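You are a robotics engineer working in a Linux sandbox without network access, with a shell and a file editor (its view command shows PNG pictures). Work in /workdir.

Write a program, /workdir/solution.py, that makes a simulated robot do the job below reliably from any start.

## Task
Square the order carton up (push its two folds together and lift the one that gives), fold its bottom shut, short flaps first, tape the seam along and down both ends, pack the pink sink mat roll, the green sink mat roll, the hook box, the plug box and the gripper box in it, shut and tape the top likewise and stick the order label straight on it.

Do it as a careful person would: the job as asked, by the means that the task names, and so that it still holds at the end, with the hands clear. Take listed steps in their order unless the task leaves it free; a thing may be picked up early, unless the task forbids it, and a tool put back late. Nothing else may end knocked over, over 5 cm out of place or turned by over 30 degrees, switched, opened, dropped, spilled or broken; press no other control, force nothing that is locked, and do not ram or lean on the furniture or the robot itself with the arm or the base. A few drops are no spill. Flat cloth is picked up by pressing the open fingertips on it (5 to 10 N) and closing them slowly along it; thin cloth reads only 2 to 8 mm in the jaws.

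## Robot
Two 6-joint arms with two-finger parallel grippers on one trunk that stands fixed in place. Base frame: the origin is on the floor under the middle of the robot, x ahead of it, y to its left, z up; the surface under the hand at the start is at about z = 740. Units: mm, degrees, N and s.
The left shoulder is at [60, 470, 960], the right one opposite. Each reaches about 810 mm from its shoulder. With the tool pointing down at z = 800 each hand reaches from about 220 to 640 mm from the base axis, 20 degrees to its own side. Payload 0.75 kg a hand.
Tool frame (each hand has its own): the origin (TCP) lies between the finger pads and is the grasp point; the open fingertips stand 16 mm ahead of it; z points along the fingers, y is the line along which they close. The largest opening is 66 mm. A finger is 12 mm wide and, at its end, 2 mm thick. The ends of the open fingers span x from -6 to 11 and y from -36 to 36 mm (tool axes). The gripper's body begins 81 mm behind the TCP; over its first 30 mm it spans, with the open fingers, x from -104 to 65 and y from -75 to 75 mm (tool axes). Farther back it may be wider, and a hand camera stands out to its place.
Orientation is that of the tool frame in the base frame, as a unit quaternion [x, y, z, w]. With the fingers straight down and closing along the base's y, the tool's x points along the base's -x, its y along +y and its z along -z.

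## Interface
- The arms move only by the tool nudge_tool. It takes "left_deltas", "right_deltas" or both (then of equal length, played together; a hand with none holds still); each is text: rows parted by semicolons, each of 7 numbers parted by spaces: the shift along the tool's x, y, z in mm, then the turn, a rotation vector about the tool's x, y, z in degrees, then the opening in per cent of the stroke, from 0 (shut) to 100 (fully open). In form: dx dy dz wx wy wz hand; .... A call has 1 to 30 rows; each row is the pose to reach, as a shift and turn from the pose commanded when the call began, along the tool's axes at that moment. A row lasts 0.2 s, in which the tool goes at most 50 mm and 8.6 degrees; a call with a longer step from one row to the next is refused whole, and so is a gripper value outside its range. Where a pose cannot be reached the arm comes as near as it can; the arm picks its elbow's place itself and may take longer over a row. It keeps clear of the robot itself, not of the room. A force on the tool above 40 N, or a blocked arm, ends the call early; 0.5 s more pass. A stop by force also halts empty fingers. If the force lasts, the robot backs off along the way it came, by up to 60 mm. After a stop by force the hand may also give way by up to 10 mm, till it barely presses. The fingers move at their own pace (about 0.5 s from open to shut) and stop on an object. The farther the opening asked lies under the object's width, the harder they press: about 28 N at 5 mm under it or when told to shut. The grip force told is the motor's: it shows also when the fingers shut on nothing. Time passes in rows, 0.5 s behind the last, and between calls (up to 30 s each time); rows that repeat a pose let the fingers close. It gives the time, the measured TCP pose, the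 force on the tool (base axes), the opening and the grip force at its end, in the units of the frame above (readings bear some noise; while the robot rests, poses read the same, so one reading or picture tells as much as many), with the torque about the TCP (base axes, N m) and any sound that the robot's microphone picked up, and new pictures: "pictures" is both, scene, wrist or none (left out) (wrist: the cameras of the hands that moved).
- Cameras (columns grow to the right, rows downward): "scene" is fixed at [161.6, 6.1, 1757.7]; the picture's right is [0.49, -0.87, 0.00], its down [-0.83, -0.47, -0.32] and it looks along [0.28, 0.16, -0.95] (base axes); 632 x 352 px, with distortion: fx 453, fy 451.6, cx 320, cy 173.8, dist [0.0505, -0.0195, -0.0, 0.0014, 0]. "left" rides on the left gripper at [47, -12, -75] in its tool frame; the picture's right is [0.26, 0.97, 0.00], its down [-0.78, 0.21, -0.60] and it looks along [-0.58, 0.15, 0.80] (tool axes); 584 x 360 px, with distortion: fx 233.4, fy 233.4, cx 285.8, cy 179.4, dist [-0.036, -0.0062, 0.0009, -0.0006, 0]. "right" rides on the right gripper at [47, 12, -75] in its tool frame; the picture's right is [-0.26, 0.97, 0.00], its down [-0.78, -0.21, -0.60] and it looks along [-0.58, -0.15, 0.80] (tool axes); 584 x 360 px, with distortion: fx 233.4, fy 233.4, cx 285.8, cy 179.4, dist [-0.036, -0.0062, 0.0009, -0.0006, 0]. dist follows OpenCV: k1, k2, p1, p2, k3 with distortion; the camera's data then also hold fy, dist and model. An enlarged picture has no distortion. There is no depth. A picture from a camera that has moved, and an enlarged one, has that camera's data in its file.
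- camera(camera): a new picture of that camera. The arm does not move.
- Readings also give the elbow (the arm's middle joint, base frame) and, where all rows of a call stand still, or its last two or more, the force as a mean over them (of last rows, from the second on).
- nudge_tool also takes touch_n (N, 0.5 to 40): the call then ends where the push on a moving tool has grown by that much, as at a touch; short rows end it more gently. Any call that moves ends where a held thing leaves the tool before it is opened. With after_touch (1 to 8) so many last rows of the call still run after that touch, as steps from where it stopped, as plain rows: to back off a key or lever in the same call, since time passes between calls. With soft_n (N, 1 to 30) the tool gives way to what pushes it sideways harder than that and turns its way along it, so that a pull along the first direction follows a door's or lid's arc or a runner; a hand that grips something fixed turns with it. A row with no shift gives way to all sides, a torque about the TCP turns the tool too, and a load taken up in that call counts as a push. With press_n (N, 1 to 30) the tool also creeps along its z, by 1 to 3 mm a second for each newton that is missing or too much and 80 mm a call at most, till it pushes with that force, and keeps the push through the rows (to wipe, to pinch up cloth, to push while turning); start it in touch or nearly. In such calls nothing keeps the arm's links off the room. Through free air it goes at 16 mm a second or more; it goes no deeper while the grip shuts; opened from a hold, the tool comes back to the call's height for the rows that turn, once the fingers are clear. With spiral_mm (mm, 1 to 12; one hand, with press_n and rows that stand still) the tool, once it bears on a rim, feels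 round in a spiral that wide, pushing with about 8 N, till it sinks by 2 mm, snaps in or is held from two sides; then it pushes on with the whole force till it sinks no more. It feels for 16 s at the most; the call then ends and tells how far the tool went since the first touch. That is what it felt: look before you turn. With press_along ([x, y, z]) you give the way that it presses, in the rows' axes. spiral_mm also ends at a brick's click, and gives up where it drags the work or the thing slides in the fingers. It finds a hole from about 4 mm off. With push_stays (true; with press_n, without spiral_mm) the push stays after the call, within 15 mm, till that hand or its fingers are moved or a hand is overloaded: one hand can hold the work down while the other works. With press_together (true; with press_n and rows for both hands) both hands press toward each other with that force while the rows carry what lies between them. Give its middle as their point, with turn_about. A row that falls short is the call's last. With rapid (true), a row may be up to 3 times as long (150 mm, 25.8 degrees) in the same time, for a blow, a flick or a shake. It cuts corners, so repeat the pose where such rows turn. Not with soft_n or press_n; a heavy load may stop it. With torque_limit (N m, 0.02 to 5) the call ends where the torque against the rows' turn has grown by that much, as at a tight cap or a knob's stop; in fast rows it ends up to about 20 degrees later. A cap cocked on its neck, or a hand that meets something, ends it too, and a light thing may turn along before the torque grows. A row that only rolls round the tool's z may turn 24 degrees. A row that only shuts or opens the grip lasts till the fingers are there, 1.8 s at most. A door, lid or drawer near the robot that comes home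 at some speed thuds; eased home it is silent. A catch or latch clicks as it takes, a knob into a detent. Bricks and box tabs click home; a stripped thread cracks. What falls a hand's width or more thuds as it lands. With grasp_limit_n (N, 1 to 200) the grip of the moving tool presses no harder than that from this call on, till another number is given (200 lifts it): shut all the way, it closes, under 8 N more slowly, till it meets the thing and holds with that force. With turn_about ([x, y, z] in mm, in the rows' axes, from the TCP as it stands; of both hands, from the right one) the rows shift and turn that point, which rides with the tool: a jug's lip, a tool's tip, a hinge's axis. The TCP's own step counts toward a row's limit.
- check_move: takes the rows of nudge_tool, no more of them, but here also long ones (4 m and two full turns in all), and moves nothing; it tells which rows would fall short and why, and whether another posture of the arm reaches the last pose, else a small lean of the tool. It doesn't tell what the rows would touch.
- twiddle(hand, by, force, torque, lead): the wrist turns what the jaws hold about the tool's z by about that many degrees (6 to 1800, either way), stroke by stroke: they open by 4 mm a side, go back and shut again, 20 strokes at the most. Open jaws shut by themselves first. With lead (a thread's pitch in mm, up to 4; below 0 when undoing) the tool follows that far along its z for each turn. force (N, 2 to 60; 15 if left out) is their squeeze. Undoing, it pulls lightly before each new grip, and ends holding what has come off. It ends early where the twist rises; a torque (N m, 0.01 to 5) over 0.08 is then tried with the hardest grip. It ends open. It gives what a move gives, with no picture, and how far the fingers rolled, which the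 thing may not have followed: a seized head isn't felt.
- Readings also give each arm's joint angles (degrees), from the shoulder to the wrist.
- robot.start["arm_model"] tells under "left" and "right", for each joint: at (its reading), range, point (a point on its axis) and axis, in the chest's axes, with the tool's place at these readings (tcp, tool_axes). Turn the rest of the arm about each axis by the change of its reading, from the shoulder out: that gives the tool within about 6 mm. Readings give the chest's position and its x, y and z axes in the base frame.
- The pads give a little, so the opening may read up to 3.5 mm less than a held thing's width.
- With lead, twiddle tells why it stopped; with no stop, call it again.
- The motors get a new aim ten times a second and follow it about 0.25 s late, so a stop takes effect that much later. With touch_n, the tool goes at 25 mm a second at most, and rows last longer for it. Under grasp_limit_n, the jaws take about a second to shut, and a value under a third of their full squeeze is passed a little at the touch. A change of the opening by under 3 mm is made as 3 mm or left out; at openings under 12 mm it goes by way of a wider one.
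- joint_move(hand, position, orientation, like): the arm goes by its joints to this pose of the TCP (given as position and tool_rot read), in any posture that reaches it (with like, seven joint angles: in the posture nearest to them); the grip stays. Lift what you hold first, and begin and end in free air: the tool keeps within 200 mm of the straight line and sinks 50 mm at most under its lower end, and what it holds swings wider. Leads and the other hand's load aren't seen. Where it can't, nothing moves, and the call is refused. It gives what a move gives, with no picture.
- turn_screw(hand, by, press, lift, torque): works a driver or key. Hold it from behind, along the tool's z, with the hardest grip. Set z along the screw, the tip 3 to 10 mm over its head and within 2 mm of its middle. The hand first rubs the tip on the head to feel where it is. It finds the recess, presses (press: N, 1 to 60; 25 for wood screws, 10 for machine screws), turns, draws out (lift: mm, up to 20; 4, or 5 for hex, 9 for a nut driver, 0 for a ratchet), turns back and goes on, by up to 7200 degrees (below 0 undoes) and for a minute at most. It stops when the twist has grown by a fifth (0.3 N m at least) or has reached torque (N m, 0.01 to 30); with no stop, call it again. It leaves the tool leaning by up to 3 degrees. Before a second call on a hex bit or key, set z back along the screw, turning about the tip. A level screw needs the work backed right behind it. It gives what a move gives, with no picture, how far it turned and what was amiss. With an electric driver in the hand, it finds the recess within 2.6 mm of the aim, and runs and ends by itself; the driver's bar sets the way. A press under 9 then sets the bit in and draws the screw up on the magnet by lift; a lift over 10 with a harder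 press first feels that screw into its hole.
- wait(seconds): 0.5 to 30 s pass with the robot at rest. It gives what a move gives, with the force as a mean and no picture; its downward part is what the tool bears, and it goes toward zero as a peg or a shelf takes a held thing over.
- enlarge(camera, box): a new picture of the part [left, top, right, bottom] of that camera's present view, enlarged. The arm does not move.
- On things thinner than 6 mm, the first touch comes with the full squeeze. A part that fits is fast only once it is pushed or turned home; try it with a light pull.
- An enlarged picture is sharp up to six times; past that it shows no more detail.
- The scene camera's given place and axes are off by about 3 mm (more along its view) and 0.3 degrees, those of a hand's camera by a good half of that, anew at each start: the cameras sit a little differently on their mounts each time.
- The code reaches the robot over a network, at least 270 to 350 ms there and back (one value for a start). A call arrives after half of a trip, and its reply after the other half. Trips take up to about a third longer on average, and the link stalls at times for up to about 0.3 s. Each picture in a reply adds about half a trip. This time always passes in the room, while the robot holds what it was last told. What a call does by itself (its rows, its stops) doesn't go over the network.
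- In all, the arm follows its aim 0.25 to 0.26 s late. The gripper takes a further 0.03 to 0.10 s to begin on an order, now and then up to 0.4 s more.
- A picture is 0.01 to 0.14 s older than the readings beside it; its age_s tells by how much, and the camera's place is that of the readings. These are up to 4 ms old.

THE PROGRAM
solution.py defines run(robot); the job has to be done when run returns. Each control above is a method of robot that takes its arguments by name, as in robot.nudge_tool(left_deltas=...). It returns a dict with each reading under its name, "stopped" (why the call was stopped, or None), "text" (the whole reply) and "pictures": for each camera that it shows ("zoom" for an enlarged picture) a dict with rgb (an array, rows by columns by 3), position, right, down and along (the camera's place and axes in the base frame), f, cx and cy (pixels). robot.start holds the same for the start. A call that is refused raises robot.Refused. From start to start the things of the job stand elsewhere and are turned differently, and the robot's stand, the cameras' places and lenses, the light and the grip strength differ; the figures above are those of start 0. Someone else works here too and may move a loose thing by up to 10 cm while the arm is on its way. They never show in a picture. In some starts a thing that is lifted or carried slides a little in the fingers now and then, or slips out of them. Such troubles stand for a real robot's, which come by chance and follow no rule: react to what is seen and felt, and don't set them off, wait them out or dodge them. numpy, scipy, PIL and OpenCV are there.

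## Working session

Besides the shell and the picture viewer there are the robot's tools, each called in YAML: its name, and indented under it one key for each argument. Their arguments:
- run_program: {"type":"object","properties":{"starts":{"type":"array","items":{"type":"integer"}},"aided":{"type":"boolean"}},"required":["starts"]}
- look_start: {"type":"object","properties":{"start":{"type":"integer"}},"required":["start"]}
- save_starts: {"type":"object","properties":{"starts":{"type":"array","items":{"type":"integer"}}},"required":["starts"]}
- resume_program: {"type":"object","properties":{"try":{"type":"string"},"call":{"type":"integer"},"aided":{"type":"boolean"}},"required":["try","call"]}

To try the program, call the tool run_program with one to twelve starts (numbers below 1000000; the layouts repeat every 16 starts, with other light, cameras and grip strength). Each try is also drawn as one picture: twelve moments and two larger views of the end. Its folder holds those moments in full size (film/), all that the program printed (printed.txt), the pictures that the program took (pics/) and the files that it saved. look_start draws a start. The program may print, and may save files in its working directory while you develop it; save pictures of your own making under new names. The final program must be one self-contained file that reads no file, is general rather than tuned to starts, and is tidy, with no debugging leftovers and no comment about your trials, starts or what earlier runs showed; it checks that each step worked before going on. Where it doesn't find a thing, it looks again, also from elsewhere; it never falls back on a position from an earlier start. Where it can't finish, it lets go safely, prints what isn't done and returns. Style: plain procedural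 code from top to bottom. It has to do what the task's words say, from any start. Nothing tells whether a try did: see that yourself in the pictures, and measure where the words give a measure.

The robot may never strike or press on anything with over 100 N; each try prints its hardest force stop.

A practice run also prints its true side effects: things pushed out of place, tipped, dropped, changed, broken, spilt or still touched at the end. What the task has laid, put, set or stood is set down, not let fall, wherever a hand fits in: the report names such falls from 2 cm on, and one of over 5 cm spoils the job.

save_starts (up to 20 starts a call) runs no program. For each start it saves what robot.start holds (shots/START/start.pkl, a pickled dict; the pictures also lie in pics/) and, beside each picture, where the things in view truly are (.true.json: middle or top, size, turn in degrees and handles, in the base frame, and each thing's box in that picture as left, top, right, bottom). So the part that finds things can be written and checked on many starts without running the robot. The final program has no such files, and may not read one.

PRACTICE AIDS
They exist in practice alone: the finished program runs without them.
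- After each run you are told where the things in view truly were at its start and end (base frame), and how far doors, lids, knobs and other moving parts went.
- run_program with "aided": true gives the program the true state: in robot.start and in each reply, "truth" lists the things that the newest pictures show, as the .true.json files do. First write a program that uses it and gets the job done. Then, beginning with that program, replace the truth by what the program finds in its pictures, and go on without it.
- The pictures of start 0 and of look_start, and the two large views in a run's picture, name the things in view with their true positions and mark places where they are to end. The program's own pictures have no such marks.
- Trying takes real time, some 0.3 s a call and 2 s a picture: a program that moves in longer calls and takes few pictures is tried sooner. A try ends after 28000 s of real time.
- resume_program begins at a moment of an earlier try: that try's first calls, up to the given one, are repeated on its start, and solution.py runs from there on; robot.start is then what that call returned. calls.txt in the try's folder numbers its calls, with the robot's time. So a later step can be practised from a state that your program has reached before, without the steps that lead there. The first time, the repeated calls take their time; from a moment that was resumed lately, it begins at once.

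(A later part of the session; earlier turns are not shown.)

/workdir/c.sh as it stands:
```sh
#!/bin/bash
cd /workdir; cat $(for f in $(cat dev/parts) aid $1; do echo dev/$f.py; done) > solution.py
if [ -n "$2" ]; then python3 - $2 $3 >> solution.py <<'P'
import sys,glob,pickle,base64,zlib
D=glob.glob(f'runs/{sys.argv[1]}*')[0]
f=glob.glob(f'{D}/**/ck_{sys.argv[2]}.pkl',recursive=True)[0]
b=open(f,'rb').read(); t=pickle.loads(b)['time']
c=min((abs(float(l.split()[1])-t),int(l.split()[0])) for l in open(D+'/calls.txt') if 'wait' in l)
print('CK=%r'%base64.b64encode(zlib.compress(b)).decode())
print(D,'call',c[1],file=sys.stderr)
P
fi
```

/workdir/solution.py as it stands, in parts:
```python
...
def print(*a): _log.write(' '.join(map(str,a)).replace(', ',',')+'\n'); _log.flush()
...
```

```bash
cd /workdir && cat dev/core.py dev/main.py dev/full.py dev/aid.py
```

```text
import contextlib
import re

import cv2
import numpy as np
from scipy.spatial.transform import Rotation

X, Y, Z = np.eye(3)
HANDS = ('left', 'right')
SIDE = {'left': 1, 'right': -1}
S = {}  # the robot, its latest reply, what each hand was told and what is known of the carton


class Trouble(Exception):
    """A step did not work."""


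def require(condition, trouble):
    if not condition:
        raise Trouble(trouble)


# ---------------------------------------------------------------- geometry

def A(*v):
    return np.array(v[0] if len(v) == 1 else v, float)


def norm(v):
    return float(np.linalg.norm(v))


def unit(v):
    return A(v) / norm(v)


def sin(deg):
    return np.sin(np.radians(deg))


def cos(deg):
    return np.cos(np.radians(deg))


def spin(vector):
    return Rotation.from_rotvec(np.radians(vector)).as_matrix()


def turn(axis, deg):
    return spin(unit(axis) * deg)


def rotvec(R):
    return np.degrees(Rotation.from_matrix(R).as_rotvec())


def frame(z, x):
    """Tool axes with the fingers along z and the camera side towards x."""
    z = unit(z)
    x = unit(A(x) - (A(x) @ z) * z)
    return np.column_stack([x, np.cross(z, x), z])


def between(a, b, t):
    return a[0] + (b[0] - a[0]) * t, a[1] @ spin(rotvec(a[1].T @ b[1]) * t)


def apart(a, b):
    """Shift and turn from pose b to pose a, in base axes."""
    return np.r_[a[0] - b[0], rotvec(a[1] @ b[1].T)]


def shifted(p, d):
    return p[0] + d[:3], spin(d[3:]) @ p[1]


def wrap(deg, period=360):
    return (deg + period / 2) % period - period / 2


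def limited(v, most):
    return v * min(1, most / max(norm(v), 1e-9))


# ---------------------------------------------------------------- the arms

# Degrees of sag per metre of lever (elbow, wrist, TCP) and of friction, for each joint.
SAG = A([[0, 0, 0], [3.0, -1.0, 1.0], [0, 3.7, 0.2], [0, 0, 1.5], [0, 0, 2.0], [0, 0, 0]])
SAG_AT_REST = A(0, -0.7, 0.6, 0, 0, 0)
FRICTION = A(0.27, 0.58, 0.52, 0.28, 0.19, 0.37)
YIELD = A(1.1, 0.24, 0.33, 0.75, 1.5, 5.0)  # degrees per N m
MOST_LEAD = 57  # an arm that trails its command by much more counts as blocked
UPPER_ARM, FOREARM, WRIST = 305.9, 300.0, 199.7


def reach(hand, p, R):
    """How far the wrist stands from the shoulder."""
    return norm(p - WRIST * R[:, 2] - S['shoulder'][hand])


def arm(hand, p, R):
    """Joint angles, joint axes and points on these axes for a tool pose."""
    shoulder, wrist = S['shoulder'][hand], p - WRIST * R[:, 2]
    v = wrist - shoulder
    d = min(norm(v), UPPER_ARM + FOREARM - 1)
    waist = np.arctan2(v[1], v[0])
    out, side = A(np.cos(waist), np.sin(waist), 0), A(-np.sin(waist), np.cos(waist), 0)
    upper = np.arctan2(v @ out, v[2]) - np.arccos((UPPER_ARM ** 2 + d * d - FOREARM ** 2) / (2 * UPPER_ARM * d))
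    elbow = shoulder + UPPER_ARM * (np.sin(upper) * out + np.cos(upper) * Z)
    fore = unit(wrist - elbow)
    F = np.column_stack([np.cross(side, fore), side, fore])
    M = F.T @ R
    roll, pitch = np.arctan2(M[1, 2], M[0, 2]), np.arccos(np.clip(M[2, 2], -1, 1))
    q = np.degrees([waist, upper, np.arctan2(fore @ out, fore[2]) - upper, roll, pitch, np.arctan2(M[2, 1], -M[2, 0])])
    axes = A(Z, side, side, fore, F @ A(-np.sin(roll), np.cos(roll), 0), R[:, 2])
    return q, axes, A(shoulder, shoulder, elbow, wrist, wrist, wrist)


def tool_at(hand, q):
    upper = turn(Z, q[0]) @ turn(Y, q[1])
    fore = upper @ turn(Y, q[2])
    R = fore @ turn(Z, q[3]) @ turn(Y, q[4]) @ turn(Z, q[5])
    return S['shoulder'][hand] + UPPER_ARM * upper[:, 2] + FOREARM * fore[:, 2] + WRIST * R[:, 2], R


def sway(hand, p, R):
    """The tool's shift and turn for one degree of each joint."""
    _, axes, points = arm(hand, p, R)
    return np.vstack([np.radians(np.cross(axes, p - points)).T, axes.T])


def lead(hand, p, R, heading):
    """How far the command has to lie off a pose to make up for sag, friction, joint errors and loads."""
    _, axes, points = arm(hand, p, R)
    levers = A([[np.cross(m - o, Z) @ a for m in (points[2], points[3], p)] for a, o in zip(axes, points)])
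    dq = (SAG * levers).sum(1) / 1000 + SAG_AT_REST + FRICTION * heading - S['errors'][hand][:6]
    for push, point in S['loads'][hand].values():
        dq -= YIELD * (np.cross(p + R @ point - points, push) * axes).sum(1) / 1000
    return sway(hand, p, R) @ dq


def reading(hand):
    return A(S['reply'][hand + '_position']), Rotation.from_quat(S['reply'][hand + '_tool_rot']).as_matrix()


def pose(hand):
    """Where the tool truly is."""
    read = reading(hand)
    return shifted(read, sway(hand, *read) @ S['errors'][hand][:6])


def force(hand):
    return A(S['reply'][hand + '_force'])


def width(hand):
    return S['reply'][hand + '_gripper_width']


def at(hand, *opening):
    return (*S['aim'][hand], *opening)


def miss(hand):
    return pose(hand)[0] - S['aim'][hand][0]


def begin(robot):
    S.update({'robot': robot, 'reply': robot.start, 'heard': [], 'upright': False, 'gun drift': np.zeros(3)})
    S['shoulder'] = {h: A(robot.start['chest position']) + A(robot.start['arm_model'][h]['point'][1]) for h in HANDS}
    S['errors'] = {'scene': np.zeros(6), 'left': np.zeros(12), 'right': np.zeros(12)}
    S['lens'] = robot.start['pictures']['scene']
    S['aim'] = {h: pose(h) for h in HANDS}
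    S['told'] = {h: reading(h) for h in HANDS}
    S['opening'] = {h: 100 for h in HANDS}
    S['loads'] = {h: {} for h in HANDS}
    for key in ('heading', 'trim', 'push'):
        S[key] = {h: np.zeros(6) for h in HANDS}


def reachable(hand, p, R, near):
    """Joint angles for the pose, on from the ones given, that keep clear of the joints' stops."""
    q = near + wrap(arm(hand, p, R)[0] - near)
    return np.clip(q, (-170, -100, 12, -166, 0, -170), (170, 68.5, 174, 166, 123, 170))


def strain(hand, p, R):
    """A measure of how awkward a pose is for the arm."""
    q = arm(hand, p, R)[0]
    over = A(q[1] - 64, abs(q[3]) - 70, 25 - q[4], abs(q[5]) - 155, reach(hand, p, R) - 580)
    return np.maximum(over, 0).sum() + abs(q[5]) / 40


def curve(hand, a, b):
    """The way from pose a to pose b; the wrist rolls the long way round where its stop is in the way."""
    rolls = np.unwrap([arm(hand, *between(a, b, t))[0][5] for t in np.linspace(0, 1, 9)], period=360)
    extra = wrap(rolls[-1]) - rolls[-1]
    return lambda t: (between(a, b, t)[0], between(a, b, t)[1] @ turn(Z, extra * t))


def path_rows(ways, step, deg):
    """Cut the hands' ways into rows; all hands pass their waypoints together."""
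    rows = {h: [] for h in ways}
    last, opening = {h: S['aim'][h] for h in ways}, dict(S['opening'])
    for k in range(max(map(len, ways.values()))):
        goal = {h: way[min(k, len(way) - 1)] for h, way in ways.items()}
        curves = {h: curve(h, last[h], goal[h]) for h in ways}
        gaps = [10 * apart(c(0.1), c(0)) for c in curves.values()]
        count = int(max(1, *[np.ceil(max(norm(g[:3]) / step, norm(g[3:]) / deg) - 1e-6) for g in gaps]))
        for h in ways:
            opening[h] = goal[h][2] if len(goal[h]) > 2 else opening[h]
            rows[h] += [(*curves[h]((i + 1) / count), opening[h]) for i in range(count)]
        last = goal
    return rows


def send(rows, options, restore=True):
    """Send commanded poses, 30 rows a call. Tells why the arms stopped, if they did.

    A stop leaves both arms where they are, so an arm that was only holding on is given its command again.
    """
    fine = {h: [] for h in rows}
    last = {h: S['told'][h] for h in rows}
    for k in range(len(next(iter(rows.values())))):
        gaps = [apart(rows[h][k], last[h]) for h in rows]
        count = int(max(1, *[np.ceil(max(norm(g[:3]) / 48, norm(g[3:]) / 8.4)) for g in gaps]))
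        for h in rows:
            fine[h] += [(*between(last[h], rows[h][k], (i + 1) / count), rows[h][k][2]) for i in range(count)]
            last[h] = rows[h][k]
    for first in range(0, len(next(iter(fine.values()))), 30):
        call = dict(options)
        for h in rows:
            p0, R0 = S['told'][h]
            part = fine[h][first:first + 30]
            call[h + '_deltas'] = ';'.join(' '.join('%.3f' % v for v in (*(R0.T @ (p - p0)), *rotvec(R0.T @ R), g))
                                           for p, R, g in part)
            S['told'][h], S['opening'][h] = part[-1][:2], part[-1][2]
        S['reply'] = S['robot'].nudge_tool(**call)
        S['heard'] += re.findall(r'\b(rip|snap|thud)\b', S['reply']['text'])
        stopped = S['reply']['stopped']
        if stopped:
            holding_on = {h: [(*S['told'][h], S['opening'][h])] for h in HANDS if h not in rows}
            S['told'] = {h: reading(h) for h in HANDS}
            if holding_on and restore:
                send(holding_on, {}, restore=False)
            return stopped
        if 'out of reach' in S['reply']['text']:
            S['told'].update({h: shifted(pose(h), lead(h, *pose(h), S['heading'][h])) for h in rows})
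            return 'out of reach'
    return None


def move(step=30, deg=7, hold=0, give=None, fix=0, free=None, options={}, **ways):
    """Take the hands through their waypoints (position, axes[, opening]).

    In free air (give=None) the error left at the end trims the following commands, and is
    corrected up to `fix` times. In touch, at most `give` mm of it are added as a push.
    """
    rows, told = path_rows(ways, step, deg), {h: [] for h in ways}
    for h in ways:
        if give is None:
            S['push'][h] = np.zeros(6)
        before, joints = arm(h, *pose(h))[0], arm(h, *S['told'][h])[0]
        for p, R, g in rows[h]:
            if reach(h, p, R) > 594:
                print('REACH', h, round(reach(h, p, R)))
            q = arm(h, p, R)[0]
            S['heading'][h] = np.clip(S['heading'][h] + wrap(q - before) / 0.15, -1, 1)
            before = q
            ahead = lead(h, p, R, S['heading'][h]) + S['trim'][h] + S['push'][h]
            joints = reachable(h, *shifted((p, R), ahead * min(1, MOST_LEAD / norm(ahead[:3]))), joints)
            told[h].append((*tool_at(h, joints), g))
        told[h] += told[h][-1:] * hold
        S['aim'][h] = rows[h][-1][:2]
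    stopped = send(told, options)
    for h in ways:
        error = apart(S['aim'][h], pose(h))
        if stopped:
            print('STOP', stopped)
            S['aim'][h], S['push'][h], S['trim'][h] = pose(h), np.zeros(6), np.zeros(6)
        elif give is None:
            if norm(error[:3]) > 15:
                print('MISS', h, np.round(error), np.round(force(h)), S['reply']['text'][:200])
            S['trim'][h] = S['trim'][h] + np.r_[limited(error[:3], 8), limited(error[3:], 2)]
        else:
            if free is not None:
                error[:3] -= (error[:3] @ free) * free
            push = S['push'][h] + error
            S['push'][h] = np.r_[limited(push[:3], give), limited(push[3:], give / 8)]
    off = [h for h in ways if norm(miss(h)) > 2]
    if fix and off and not stopped:
        return move(give=give, fix=fix - 1, free=free, **{h: [at(h)] for h in off})
    return not stopped


def go(hand, *way, **how):
    return move(**{hand: way}, **how)


def swing(hand, goal):
    """Waypoints to a pose along which all joints turn evenly, but the tool does not dip."""
    a, b = arm(hand, *S['aim'][hand])[0], arm(hand, *goal[:2])[0]
    count = int(norm(b - a) // 7) + 2
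    way = [(*tool_at(hand, q), *goal[2:]) for q in np.linspace(a, b, count)]
    return [up(w, max(0, z - w[0][2])) for w, z in zip(way, np.linspace(way[0][0][2], way[-1][0][2], count))][1:]


def grip(hand, opening, **options):
    send({hand: [(*S['told'][hand], opening)] * 2}, options)


def bear(hand, push=(0, 0, 0), point=(0, 0, 0)):
    """Have the following moves stand up to this force on the tool."""
    S['loads'][hand]['touch'] = A(push), A(point)


def wait(seconds):
    S['reply'] = S['robot'].wait(seconds=seconds)


def up(w, dz):
    return (w[0] + dz * Z, *w[1:])


def back(w, d):
    return (w[0] - d * w[1][:, 2], *w[1:])


def tip(point, R, *opening):
    """The pose that has the middle between the fingertips at this point."""
    return (A(point) - 16 * R[:, 2], R, *opening)


# ---------------------------------------------------------------- the job

def seal():
    spread()
    ck('s1' if S['upright'] else 's0')
    shut_short()
    hold_short()
    shut_long()
    ck('c1' if S['upright'] else 'c0')
    tape()
    ck('t1' if S['upright'] else 't0')


def let_go():
    """Put the tape gun back if it is held, open the fingers and lift both hands clear."""
    S['loads']['left'].clear()
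    withdraw('left')
    if 'gun' in S['loads']['right'] and holds_gun():
        bear('right')
        go('right', up(at('right'), max(0, hinge_height() + 40 - roller()[2])), step=10, give=0)
        put_gun_back()
    S['loads']['right'].clear()
    withdraw('right')


def job(first=0):
    steps = [('calibrate', calibrate), ('square the carton up', square_up), ('stand it up', stand_up), ('shut and tape the bottom', seal),
             ('turn it over', turn_over), ('pack the goods', pack), ('shut and tape the top', seal), ('stick the label on', stick_label)]
    for k, (name, step) in enumerate(steps):
        if k < first:
            continue
        try:
            step()
            ck(str(k + 1))
        except (Trouble, S['robot'].Refused) as trouble:
            print(f'Stopped, as {trouble}. Not done: ' + '; '.join(name for name, _ in steps[k:]) + '.')
            snap((420, 0, 830), 330); hcam('left'); hcam('right')
            with contextlib.suppress(Trouble, S['robot'].Refused):
                let_go()
            return
    print('ALL DONE')
def run(robot):
    begin(robot); S['robot']=Proxy(robot); S['upright']=False
    job()

import pickle,base64,zlib
_log=open('log.txt','w')
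def print(*a): _log.write(' '.join(map(str,a)).replace(', ',',')+'\n'); _log.flush()
def f1(v): return np.round(A(v),1).tolist()
def i0(v): return np.round(v).astype(int).tolist()
class Proxy:
    def __init__(s,r): s.r=r; s.truth=r.start.get('truth',[]); s.fresh=False
    def __getattr__(s,k):
        f=getattr(s.r,k)
        if k in('start','Refused'): return f
        def call(**a):
            o=f(**a); s.fresh=bool(o.get('truth'))
            if s.fresh: s.truth=o['truth']
            if k=='nudge_tool':
                x=[l for l in o['text'].split('\n') if l.strip() and not l.startswith(('left_','right_','time_s','chest','truth','done','ran all','right joints','left joints','stops so'))]
                if x: print('   >>',' | '.join(x)[:200])
            return o
        return call
def ck(name):
    wait(0.5)
    d={k:v for k,v in S.items() if k not in('robot','reply')}; d['time']=S['reply']['time_s']
    d['lens']={**d['lens'],'rgb':np.zeros(d['lens']['rgb'].shape,np.uint8)}
    pickle.dump(d,open(f'ck_{name}.pkl','wb'))
def resume(robot):
    S.update(pickle.loads(zlib.decompress(base64.b64decode(CK)))); S['robot']=Proxy(robot); S['reply']=robot.start; S.setdefault('heard',[]); S.setdefault('gun drift',np.zeros(3))
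def snap(P=(420,0,830),w=230): return picture('scene',A(P),w)
def hcam(h): return picture(h)
def hzoom(h,P,w):
    p0,R=pose(h); s=SIDE[h]
    c=project(dict(position=p0+R@A(47,-12*s,-75),right=R@unit([0.26*s,0.97,0]),down=R@unit([-.78,.21*s,-.6]),along=R@unit([-.58,.15*s,.8]),f=233.4,cx=285.8,cy=179.4),P)
    try: return S['robot'].enlarge(camera=h,box=[int(max(0,c[0]-w)),int(max(0,c[1]-w*.6)),int(min(584,c[0]+w)),int(min(360,c[1]+w*.6))])['pictures']['zoom']
    except S['robot'].Refused as e: print(e)
def truth(): return {t['name'].replace('order carton ',''):t for t in S['robot'].truth}
def short(k): return {'left bottom flap':'LB','right bottom flap':'RB','front bottom flap':'FB','back bottom flap':'BB','left top flap':'LT','right top flap':'RT','front top flap':'FT','back top flap':'BT','left wall':'sh','right wall':'sh'}.get(k)
def told():
    Tt=truth()
    s=' '.join(f"{k}={v:.0f}" for k,v in sorted({short(k):t['now'] for k,t in Tt.items() if short(k) and 'now' in t}.items()) if abs(v)>2.5)
    if 'back wall' in Tt and 'sh=' not in s: s+=f" sh={180-Tt['back wall']['now']:.0f}"
    if 'inside' in Tt: s+=f" in{i0(Tt['inside']['top'])},{Tt['inside']['yaw']:.0f}"
    return s
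def T(tag,*more,pic=False,hands=HANDS):
    if tag in('calib','recognise','lay out','note'): return print(tag,*more)
    if pic: snap()
    s=' '.join(map(str,(tag,*more)))+f" t={S['reply'].get('time_s'):.0f}"
    for h in ([hands] if isinstance(hands,str) else hands):
        s+=f" |{h[0]} p{i0(pose(h)[0])} m{i0(miss(h))} u{i0(S['push'][h][:3])} F{i0(force(h))} w{width(h):.0f}"
    print(s,'|| '+told() if S['robot'].fresh else '')
_looks=[]
def LOOK(model,guess,spread,cams,x,found):
    print('  look',model.__name__,i0(guess),'->',f1(x[:4]),i0(x[4:]),i0(found),'||',told())
    _looks.append(dict(model=model.__name__,upright=S.get('upright'),guess=A(guess),spread=spread,x=x.copy(),truth=S['robot'].truth,cams=[{**c,'rgb':np.clip(c['rgb'],0,255).astype(np.uint8)} for c in cams]))
    pickle.dump(_looks,open('looks.pkl','wb'))
def flaps(*a): pass
def TWIST(): return 'tz%.2f/%.2f q4=%d'%(rotvec(reading('right')[1].T@S['told']['right'][1])[2]/5,A(S['reply']['right_wrist_torque'])@reading('right')[1][:,2],S['reply']['right_joint angles'][4])
_guns=[]
def PEEK(): print('peek',GUN([view('scene',roller()+S['aim']['right'][1][:,0]*90,150),view('left'),view('right')]))
def GUN(cams=None):
    if cams: _guns.append(([{**c,'rgb':np.clip(c['rgb'],0,255).astype(np.uint8)} for c in cams],pose('right'),truth(),S['seat'].copy(),S['panels'])); pickle.dump(_guns,open('gun.pkl','wb'))
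    g=truth().get('red tape gun'); p,R=pose('right')
    if not g: return 'nogun'
    return f"handle{f1(R.T@(A(g['handles'][0])-p))} centre{f1(R.T@(A(g['centre'])-p))}"
def WHERE(name):
    return [i0(t['centre']) for t in S['robot'].truth if t['name'][-8:]==name[-8:]]
def LB(): return [(i0(x['centre']),round(x['yaw']+90,1),x.get('tilt'),i0(x['foot_top_z'])) for x in S['robot'].truth if x['name']=='order label']
_walls=[]
def WALL(cam,edge,t):
    y,z=np.meshgrid(np.arange(-70,70,.7),np.arange(10,-110,-.7))
    im=sample(cam['rgb'],project(cam,edge+y[...,None]*t+z[...,None]*Z)); im=np.clip(im*(170/np.percentile(im,90)),0,255).astype(np.uint8)
    for k in range(0,110,20): cv2.line(im,(0,int((10+k)/.7)),(10,int((10+k)/.7)),(255,0,0))
    _walls.append(im); cv2.imwrite('walls.png',np.hstack(_walls)[...,::-1])
def RL():
    Tt=truth(); g=Tt.get('red tape gun'); c=Tt.get('inside')
    if not g or not c: return ''
    yaw=wrap(c['yaw'],180); M=turn(Z,yaw); cen,h=A(g['centre']),A(g['handles'][0])
    R=pose('right')[1]; d=unit(cen-h); n=R@gun_in_hand(S['seat'])[1][:,2]; n=unit(n-(n@d)*d)
    u=turn(n,-np.degrees(np.arctan2(18,88.5)))@d; v=np.cross(n,u)
    r=cen+141.5*u-51*v; top=hinge_height()+6
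    return 'true',i0(M.T@(r-A(*c['top'][:2],top))),'low',g['foot_top_z'][0]-top,'n',f1(M.T@n*57.3)[::2]
_seen=[]
def SEEN(name,cam,guess,turns):
    _seen.append((name,{**cam,'rgb':cv2.imencode('.jpg',np.clip(cam['rgb']/S['gains'][cam['name']],0,255).astype(np.uint8),[1,97])[1]},guess,turns,S['gains'][cam['name']],S['robot'].truth)); pickle.dump(_seen,open('seen.pkl','wb')); return ''
```

```bash
cd /workdir && ./c.sh full && python3 -m py_compile solution.py && (python3 -m pyflakes solution.py 2>/dev/null | head -20 || true); python3 - <<'E'
import ast,builtins,sys
src=open('/workdir/solution.py').read()
t=ast.parse(src)
defs=set(dir(builtins))
for n in ast.walk(t):
    if isinstance(n,(ast.FunctionDef,ast.ClassDef)): defs.add(n.name)
    elif isinstance(n,ast.Name) and isinstance(n.ctx,ast.Store): defs.add(n.id)
    elif isinstance(n,ast.arg): defs.add(n.arg)
    elif isinstance(n,ast.alias): defs.add((n.asname or n.name).split('.')[0])
    elif isinstance(n,ast.ExceptHandler) and n.name: defs.add(n.name)
print({n.id for n in ast.walk(t) if isinstance(n,ast.Name) and isinstance(n.ctx,ast.Load)}-defs)
E
cat dev/tape.py
```

```text
{'CK'}


# ---------------------------------------------------------------- taping

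# The gun's axes: from the handle to the roller, from the roller to the blade, and up as it lies.
HELD = turn(Y, -10) @ np.diag([-1.0, 1, -1])
GUN_GRIP, GUN_MASS = A(-195, 33, -11), A(-120, 45, 0)
ROLLER = -HELD @ GUN_GRIP


def gun_in_hand(seat):
    """The gun's roller and axes in the tool frame, when it has slid, swivelled and pried the fingers apart by this much."""
    turned = turn(Z, seat[4]) @ turn(Y, seat[3])
    return seat[:3] + turned @ ROLLER, turned @ HELD


def gun_pose(roller, axes, *opening):
    R = axes @ (turn(Y, S['seat'][3]) @ HELD).T
    return (A(roller) - R @ gun_in_hand(S['seat'])[0], R, *opening)


def roller():
    p, R = pose('right')
    return p + R @ gun_in_hand(S['seat'])[0]


def gun_solids(seat, p, R):
    """The rounded handle as two blocks, and the tape on its roll, on its way to the roller and on the roller."""
    offset, held = gun_in_hand(seat)
    centre, axes = p + R @ offset, R @ held
    return ([solid(centre + axes @ GUN_HANDLE, axes, 126, *size) for size in ((22, 24), (16, 30))]
            + drum(centre + axes @ (GUN_HUB * A(1, 1, 0)), axes, 108, 48)
            + [solid(centre + axes @ A(-34, 39, 0), axes @ turn(Z, -62), 100, 1, 48)] + drum(centre, axes, 25, 48))


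def holds_gun():
    return 17 < width('right') < 40


def see_grasp():
    """Measure with the hand's own camera how the gun sits in the fingers; it shifts there a little at every push."""
    require(holds_gun(), 'the tape gun slipped from the fingers')
    p, R = pose('right')
    cams = [{**view('right'), 'hiding': []}]
    fits = [fit(lambda x: (gun_solids(x, p, R)[:2], cams), S['grasp'] + A(0, 0, out, swivel, 0), (12, 2, 15, 10, 6),
                tinted(3, 13, 0.3, bright=0.06), spans=(40, 25, 15, 8, 4)[first:], spacing=2)
            for out, swivel, first in ((0, 0, 3), (0, 0, 0), (30, 0, 0), (0, -20, 0), (0, 20, 0))]
    grasp, found = max(fits, key=lambda f: share(f[1]) - norm(f[0] - S['grasp']) / 300)
    if share(found) > 0.45:
        S['grasp'] = grasp
    S['seat'] = S['grasp'] + S['gun offset']
    T('note', 'grasp', f1(grasp), i0(found[0]), GUN(cams))


def follow_carton(cams):
    """Take up the shut carton's new place, if these pictures clearly show it elsewhere."""
    known, rest = S['carton'][:3], S['carton'][3:]
    fits = [fit(lambda x: (standing(*x, *rest), cams), known + A(dx, 0, 0), (12, 8, 3), CARDBOARD, spans=(40, 25, 15, 8, 4), spacing=8)
            for dx in (0, -40)]
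    seen, found = max(fits, key=lambda f: share(f[1]))
    if share(found) > 0.5 and norm(seen - known) > 7:
        T('note', 'carton slid', f1(seen - known), i0(found))
        S['carton'], S['panels'] = np.r_[seen, rest], standing(*seen, *rest)


def see_gun():
    """Measure the grasp and, with the other cameras, how far the gun is off it and whether the carton has slid."""
    def tint(rgb):
        return tinted(29, 11, 0.58)(rgb) | THINGS['tape gun'][0](rgb)

    see_grasp()
    p, R = pose('right')
    shots = view('scene', (roller() + p) / 2, 150), view('left')
    if norm(roller() - on_seam(100, 0, 0)) < 100:
        follow_carton([{**cam, 'hiding': cam['hiding'] + gun_solids(S['seat'], p, R)} for cam in shots])
    cams = [{**cam, 'hiding': cam['hiding'] + S['panels']} for cam in shots]
    offset, found = fit(lambda x: (gun_solids(S['grasp'] + x, p, R), cams), S['gun offset'], (3, 2, 3, 1, 2), tint,
                        spans=(25, 15, 8, 4), spacing=5)
    T('note', 'offset', f1(offset), i0(found), GUN(cams))
    if share(found) > 0.25:
        S['gun offset'] = np.clip(offset, *np.outer((-1, 1), (10, 8, 10, 3, 4)))
    S['seat'] = S['grasp'] + S['gun offset']


def gun_rolled(place, angle, *opening):
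    """The gun rolled up from its place by this angle, with its nose on the table."""
    roller = A(*place[:2], 0) - turn(Z, place[2]) @ GUN_HUB - angle / 2 * X
    roller[2] = TABLE + 12 * sin(angle) + 29 * cos(angle)
    yaw = np.interp(angle, (10, 82), (wrap(place[2]), -20))
    held = gun_pose(roller, turn(Z, yaw) @ turn(A(cos(25), sin(25), 0), angle), *opening)
    return up(held, max(0, TABLE + 17 - held[0][2]))


def gun_upright(lean, e=X):
    t = np.cross(Z, e)
    return turn(t, -lean) @ np.column_stack([-Z, e, -t])


GUN_AWAY = A(480, -260, 920), gun_upright(10)
GUN_ROLL = (8, 20, 35, 50, 66, 82)


def roll_gun(place, angles):
    """Roll the gun up or down about its nose, since it would swivel in the fingers if carried flat."""
    for angle in angles:
        S['loads']['right']['gun'] = -4.5 * Z * min(1, 0.6 + angle / 150) * (angle > 0), HELD @ (GUN_MASS - GUN_GRIP) * min(1, angle / 62)
        if holds_gun():
            go('right', gun_rolled(place, angle), step=10, deg=4, give=0)
            T('gun roll', angle, hands='right')


def release_gun():
    S['loads']['right'].clear()
    grip('right', 90)
    go('right', up(at('right'), 130), step=15, give=0)


def grasp_gun():
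    """Close the fingers on the handle of the lying gun; gives the gun's place."""
    S['grasp'], S['gun offset'], S['seat'] = np.zeros((3, 5))
    for _ in range(3):
        place = hover('tape gun', 'right', lambda place, rise: up(gun_rolled(place, 0, 90), rise + 10))
        go('right', gun_rolled(place, 0), step=10, fix=1)
        grip('right', 0)
        T('gun')
        if holds_gun():
            return place
        release_gun()
        park('right')
    raise Trouble('the tape gun was missed')


def sits_well():
    along, _, out, swivel, _ = S['grasp']
    return along > -32 and out < 13 and abs(swivel - 6) < 13


def take_gun():
    """Lift the gun, anew if it slips or does not sit well, and bring it above the far wall."""
    for last in (False, False, False, True):
        place = grasp_gun()
        if S['gun drift'] is not None:
            S['gun home'], S['gun drift'] = place + S['gun drift'], None
        roll_gun(place, GUN_ROLL)
        if holds_gun():
            go('right', up(gun_rolled(place, GUN_ROLL[-1]), 70), gun_pose(*GUN_AWAY), step=20, deg=5)
        T('gun up')
        if not holds_gun():
            release_gun()
            park('right')
            continue
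        see_gun()
        if sits_well() or last:
            break
        put_gun_back()
    S['shift'] = np.zeros(3)
    see_grasp()
    go('right', gun_at(152, -160, 30, 16), gun_at(152, 0, 30, 16), step=20, fix=1)
    see_gun()


def put_gun_back():
    """Lay the gun down where it was taken from, and slide it there if it has ended elsewhere."""
    home = S['gun home']
    go('right', gun_pose(*GUN_AWAY), up(gun_rolled(home, GUN_ROLL[-1]), 70), step=20, deg=5)
    if holds_gun():
        see_grasp()
        go('right', up(gun_rolled(home, GUN_ROLL[-1]), 20), step=20, deg=5, fix=1)
        roll_gun(home, (*GUN_ROLL[::-1], 0))
    T('gun down')
    for last in (False, False, True):
        release_gun()
        place = recognise('tape gun', view('right'), home)
        drift = home - (find('tape gun', 'right') if place is None else place)
        S['gun drift'] = A(*drift[:2], wrap(drift[2]))
        T('note', 'drift', f1(S['gun drift']))
        if norm(S['gun drift'] * A(1, 1, 1.5)) < 20 or last:
            break
        grasp_gun()
        go('right', gun_rolled(home, 0), step=8, deg=3, give=10, fix=1)
    park('right')


def on_seam(x, y, z):
    """A point given from the middle of the shut carton's upper side."""
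    C, e, t = place()
    return C + x * e + y * t + (z + 6) * Z


def gun_at(x, y, z, lean):
    """The pose with the roller at this point. At the wall the gun is set a little askew, against its swivelling."""
    for skew in range(5 if z < 0 else 0, -13, -1):
        p, R = gun_pose(on_seam(x, y, z), gun_upright(lean, turn(Z, skew) @ place()[1]))
        if arm('right', p, R)[0][1] < 63 and reach('right', p, R) < 565:
            break
    return p, R


def roll(x, y, z, lean, press=(0, 0, 0), step=6):
    """Take the roller to a point, pressing so that this force comes back; what it is off by shifts the next aim."""
    require(holds_gun(), 'the tape gun slipped from the fingers')
    bear('right', press, ROLLER)
    p, R = gun_at(x, y, z, lean)
    go('right', (p + S['shift'], R), step=step, deg=4, give=0)
    error = on_seam(x, y, z) - roller()
    S['shift'] = limited(S['shift'] + error, 20)
    if norm(press):
        facing = unit(press)
        S['shift'] += (np.clip(-error[2], -8, 8) * facing[2] - S['shift'] @ facing) * facing
    T('roll', x, z, round(norm(press)), i0(-error @ turn(Z, S['carton'][2])), i0(S['shift']), TWIST(), *RL(), hands='right')
    return norm(error)


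def rips():
    """How often tape was heard to come off the roll since last asked."""
    count = S['heard'].count('rip')
    S['heard'].clear()
    return count


def face_wall(y, z):
    """Bring the roller before the far wall at this height; take the gun anew if it no longer sits well."""
    for last in (False, True):
        if roller()[2] > on_seam(0, 0, 0)[2]:
            go('right', gun_at(154, 0, 0, 12), step=12)
        roll(147, y, z, 7, step=10)
        see_gun()
        if sits_well() or last:
            break
        go('right', gun_at(154, 0, 0, 12), gun_at(152, 0, 30, 16), gun_at(152, -160, 30, 16), step=15)
        put_gun_back()
        take_gun()


def tape_wall():
    """Push the roller against the far wall at three heights, deeper and deeper till tape is heard to come off.

    On the upright carton the lowest push stays above the end of the bottom's strip.
    """
    for z in (-46 if S['upright'] else -50, -29, -11):
        for depth, y in ((15, -3), (20, -7), (23, 2), (26, -3)):
            face_wall(y, z)
            for x in (145, 141):
                roll(x, y, z, 7)
            rips()
            roll(136 - depth, y, z, 7, 3.5 * place()[1], step=30)
            roll(145, y, z, 7, step=10)
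            see_grasp()
            if rips():
                break


def tape_seam(stops):
    """Roll along the seam from stop to stop; go over a stretch again where no tape came off."""
    for start, x in zip(stops, stops[1:]):
        for y in (0, 0, 7, -7):
            rips()
            if roll(x, y, 14, 2, press=6.5 * Z, step=8) < 22 and rips():
                break
            roll(x, y, 28, 2)
            roll(start, y, 26, 2)
            see_gun()
            roll(start, y, 22, 2)
            roll(start, y, 14, 2, press=6.5 * Z)
        else:
            raise Trouble('the tape does not take on the seam')


def press_down(flat, newtons):
    """Hold the carton down with the left hand's fingertips."""
    go('left', up(flat, 30), step=15, fix=1)
    go('left', up(flat, 4), step=10, give=0)
    bear('left', newtons * Z, 16 * Z)
    go('left', flat, step=10, give=0)


def tape_half():
    """Roll the tape up the far wall and along the seam past its middle, and tear it off."""
    _, e, _ = place()
    tape_wall()
    for x, z in ((143, 12), (128, 23)):
        roll(x, 0, z, 5)
    see_gun()
    for x, z in ((114, 23), (102, 21)):
        roll(x, 0, z, 2)
    roll(101, 0, 14, 2, press=7 * Z)
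    tape_seam((101, 72))
    bear('left')
    go('left', up(at('left'), 5), step=5, give=0)
    go('left', shifted(at('left'), A(-10, 10, 30, 0, 0, 0)), step=15)
    press_down(tip(on_seam(10, 64, 0), turn(e, -45) @ frame(-Z, -e), 0), 10)
    T('hold')
    tape_seam((72, 38, 5, -28))
    for x, y, z in ((-32, 0, 45), (-45, -15, 130)):
        roll(x, y, z, 8, step=10)
    bear('left')
    go('left', up(at('left'), 60), step=15, give=0)
    park('left')


def tape_shows(cam, spots):
    """At each (x, z) on the seam: how much redder it is there than to either side; glare counts too."""
    across = np.r_[-44:-31, -15:16, 32:45]
    colours = sample(cam['rgb'], project(cam, [[on_seam(x, y, z) for y in across] for x, z in spots]))
    board = np.median(np.hstack([colours[:, :13], colours[:, -13:]]), 1)
    more = (np.median(colours[:, 13:-13], 1) - board) / board[:, :1]
    return np.maximum(more[:, 0] - more[:, 1], more.min(1) / 2)


def taped():
    """Whether tape shows on the seam's near half, and whether on its far half and, without a gap, down the far wall."""
    _, e, t = look([90] * 4)
    cam = view('scene', on_seam(0, 0, 0), 150)
    near, far = (tape_shows(cam, [(end * x, 0) for x in range(10, 111, 20)]) for end in (-1, 1))
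    stand = on_seam(207, -76, 33), turn(Z, S['carton'][2]) @ frame(A(0.46, 0.53, -0.71), A(0.87, -0.4, 0.27)), 100
    go('right', *swing('right', up(stand, 70)), stand, step=40, hold=1)
    cam = view('right')
    go('right', up(stand, 70))
    park('right')
    error, _ = fit(lambda x: (S['panels'], [moved(cam, x, cam['position'])]), np.zeros(6), (3, 3, 3, 1, 1, 1), CARDBOARD,
                   spans=(20, 10, 5, 3), spacing=6)
    cam = moved(cam, error, cam['position'])
    WALL(cam, on_seam(LENGTH / 2 + BOARD, 0, 0), t)
    wall = tape_shows(cam, [(LENGTH / 2 + BOARD, z) for z in np.arange(-52, -10, 0.7)])
    wall = np.convolve(wall, np.ones(3) / 3, 'valid')
    T('note', 'tape', i0(100 * near), i0(100 * far), i0(100 * wall[::6]), round(wall.min() / np.median(wall), 2))
    return near.min() > 0.04, far.min() > 0.04 and wall.min() > max(0.04, 0.6 * np.median(wall))


def turn_carton(goal):
    """Turn the shut carton to this yaw on its spot, stroke by stroke, with two opposite corners between the open fingers."""
    def home(yaw):
        return A(*spot()[:2], hinge_height() + 6) + (0 if S['upright'] else 24 * abs(sin(yaw))) * X - 10 * X

    def stroke(corner):
        """How far the left hand can take this corner round."""
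        bearing = wrap(yaw + np.degrees(np.arctan2(corner[1] * WIDTH, corner[0] * LENGTH)))
        return round(np.clip(goal - yaw, 28 - bearing, 145 - bearing)) * (28 <= bearing <= 160), bearing

    def cage(more, off=0, high=0):
        M, centre, out = turn(Z, yaw + more), home(yaw + more) + (start - home(yaw)) * (1 - more / by), {}
        for h, side in SIDE.items():
            outward, way = side * M @ unit(corner), unit(A(0.25, -0.35 * side, -0.9))
            point = centre + side * M @ (corner * A(LENGTH / 2 + BOARD, WIDTH / 2 + BOARD, 0)) + (off - 13) * outward
            out[h] = tip(point + 33 * way + high * Z, frame(way, outward), 100)
        return out

    def carry(*cages, **how):
        move(**{h: [c[h] for c in cages] for h in HANDS}, **how)

    slack = 3
    for tolerance in (4, 4, 4, 4, 6, 8, 10):
        start, yaw = on_seam(0, 0, 0), S['carton'][2]
        if abs(goal - yaw) < tolerance:
            S['carton'][2] = wrap(yaw, 180)
            return place()
        corner = max(A([1, 1, 0], [-1, 1, 0], [-1, -1, 0], [1, -1, 0]), key=lambda c: (abs(stroke(c)[0]), stroke(c)[1]))
        by = stroke(corner)[0]
        move(step=45, **{h: swing(h, w) for h, w in cage(0, 41, 72).items()})
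        carry(cage(0, 41), step=20, fix=1)
        carry(cage(0), step=8, give=0)
        T('caged', pic=True)
        carry(*map(cage, np.linspace(0, by + slack * np.sign(by), abs(by) // 8 + 2)[1:]), cage(by), step=10, deg=4, give=0)
        T('spun', pic=True)
        carry(cage(by, 41), cage(by, 41, 72), step=15, give=0)
        park(*HANDS)
        S['carton'][:3] = *(home(yaw + by) + 10 * X)[:2], yaw + by
        look([90] * 4)
        slack = np.clip(slack + 0.7 * (yaw + by - S['carton'][2]) * np.sign(by), 0, 14)
    raise Trouble('the carton does not turn')


def tape():
    """Tape the seam and both ends in two overlapping strips; the left hand is holding the flaps down."""
    for _ in range(6):
        try:
            take_gun()
            tape_half()
        except Trouble:
            if holds_gun():
                raise
            release_gun()
            park('right')
            continue
        put_gun_back()
        near, far = taped()
        if near and far:
            turn_carton(0)
            return
        _, e, _ = turn_carton(165 if far else -15)
        flat = tip(on_seam(15, 0, 0), frame(sin(30) * e - cos(30) * Z, -e), 100)
        go('left', *swing('left', up(flat, 60)), step=45)
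        press_down(flat, 15)
    raise Trouble('the tape does not cover the seam and both ends')
```

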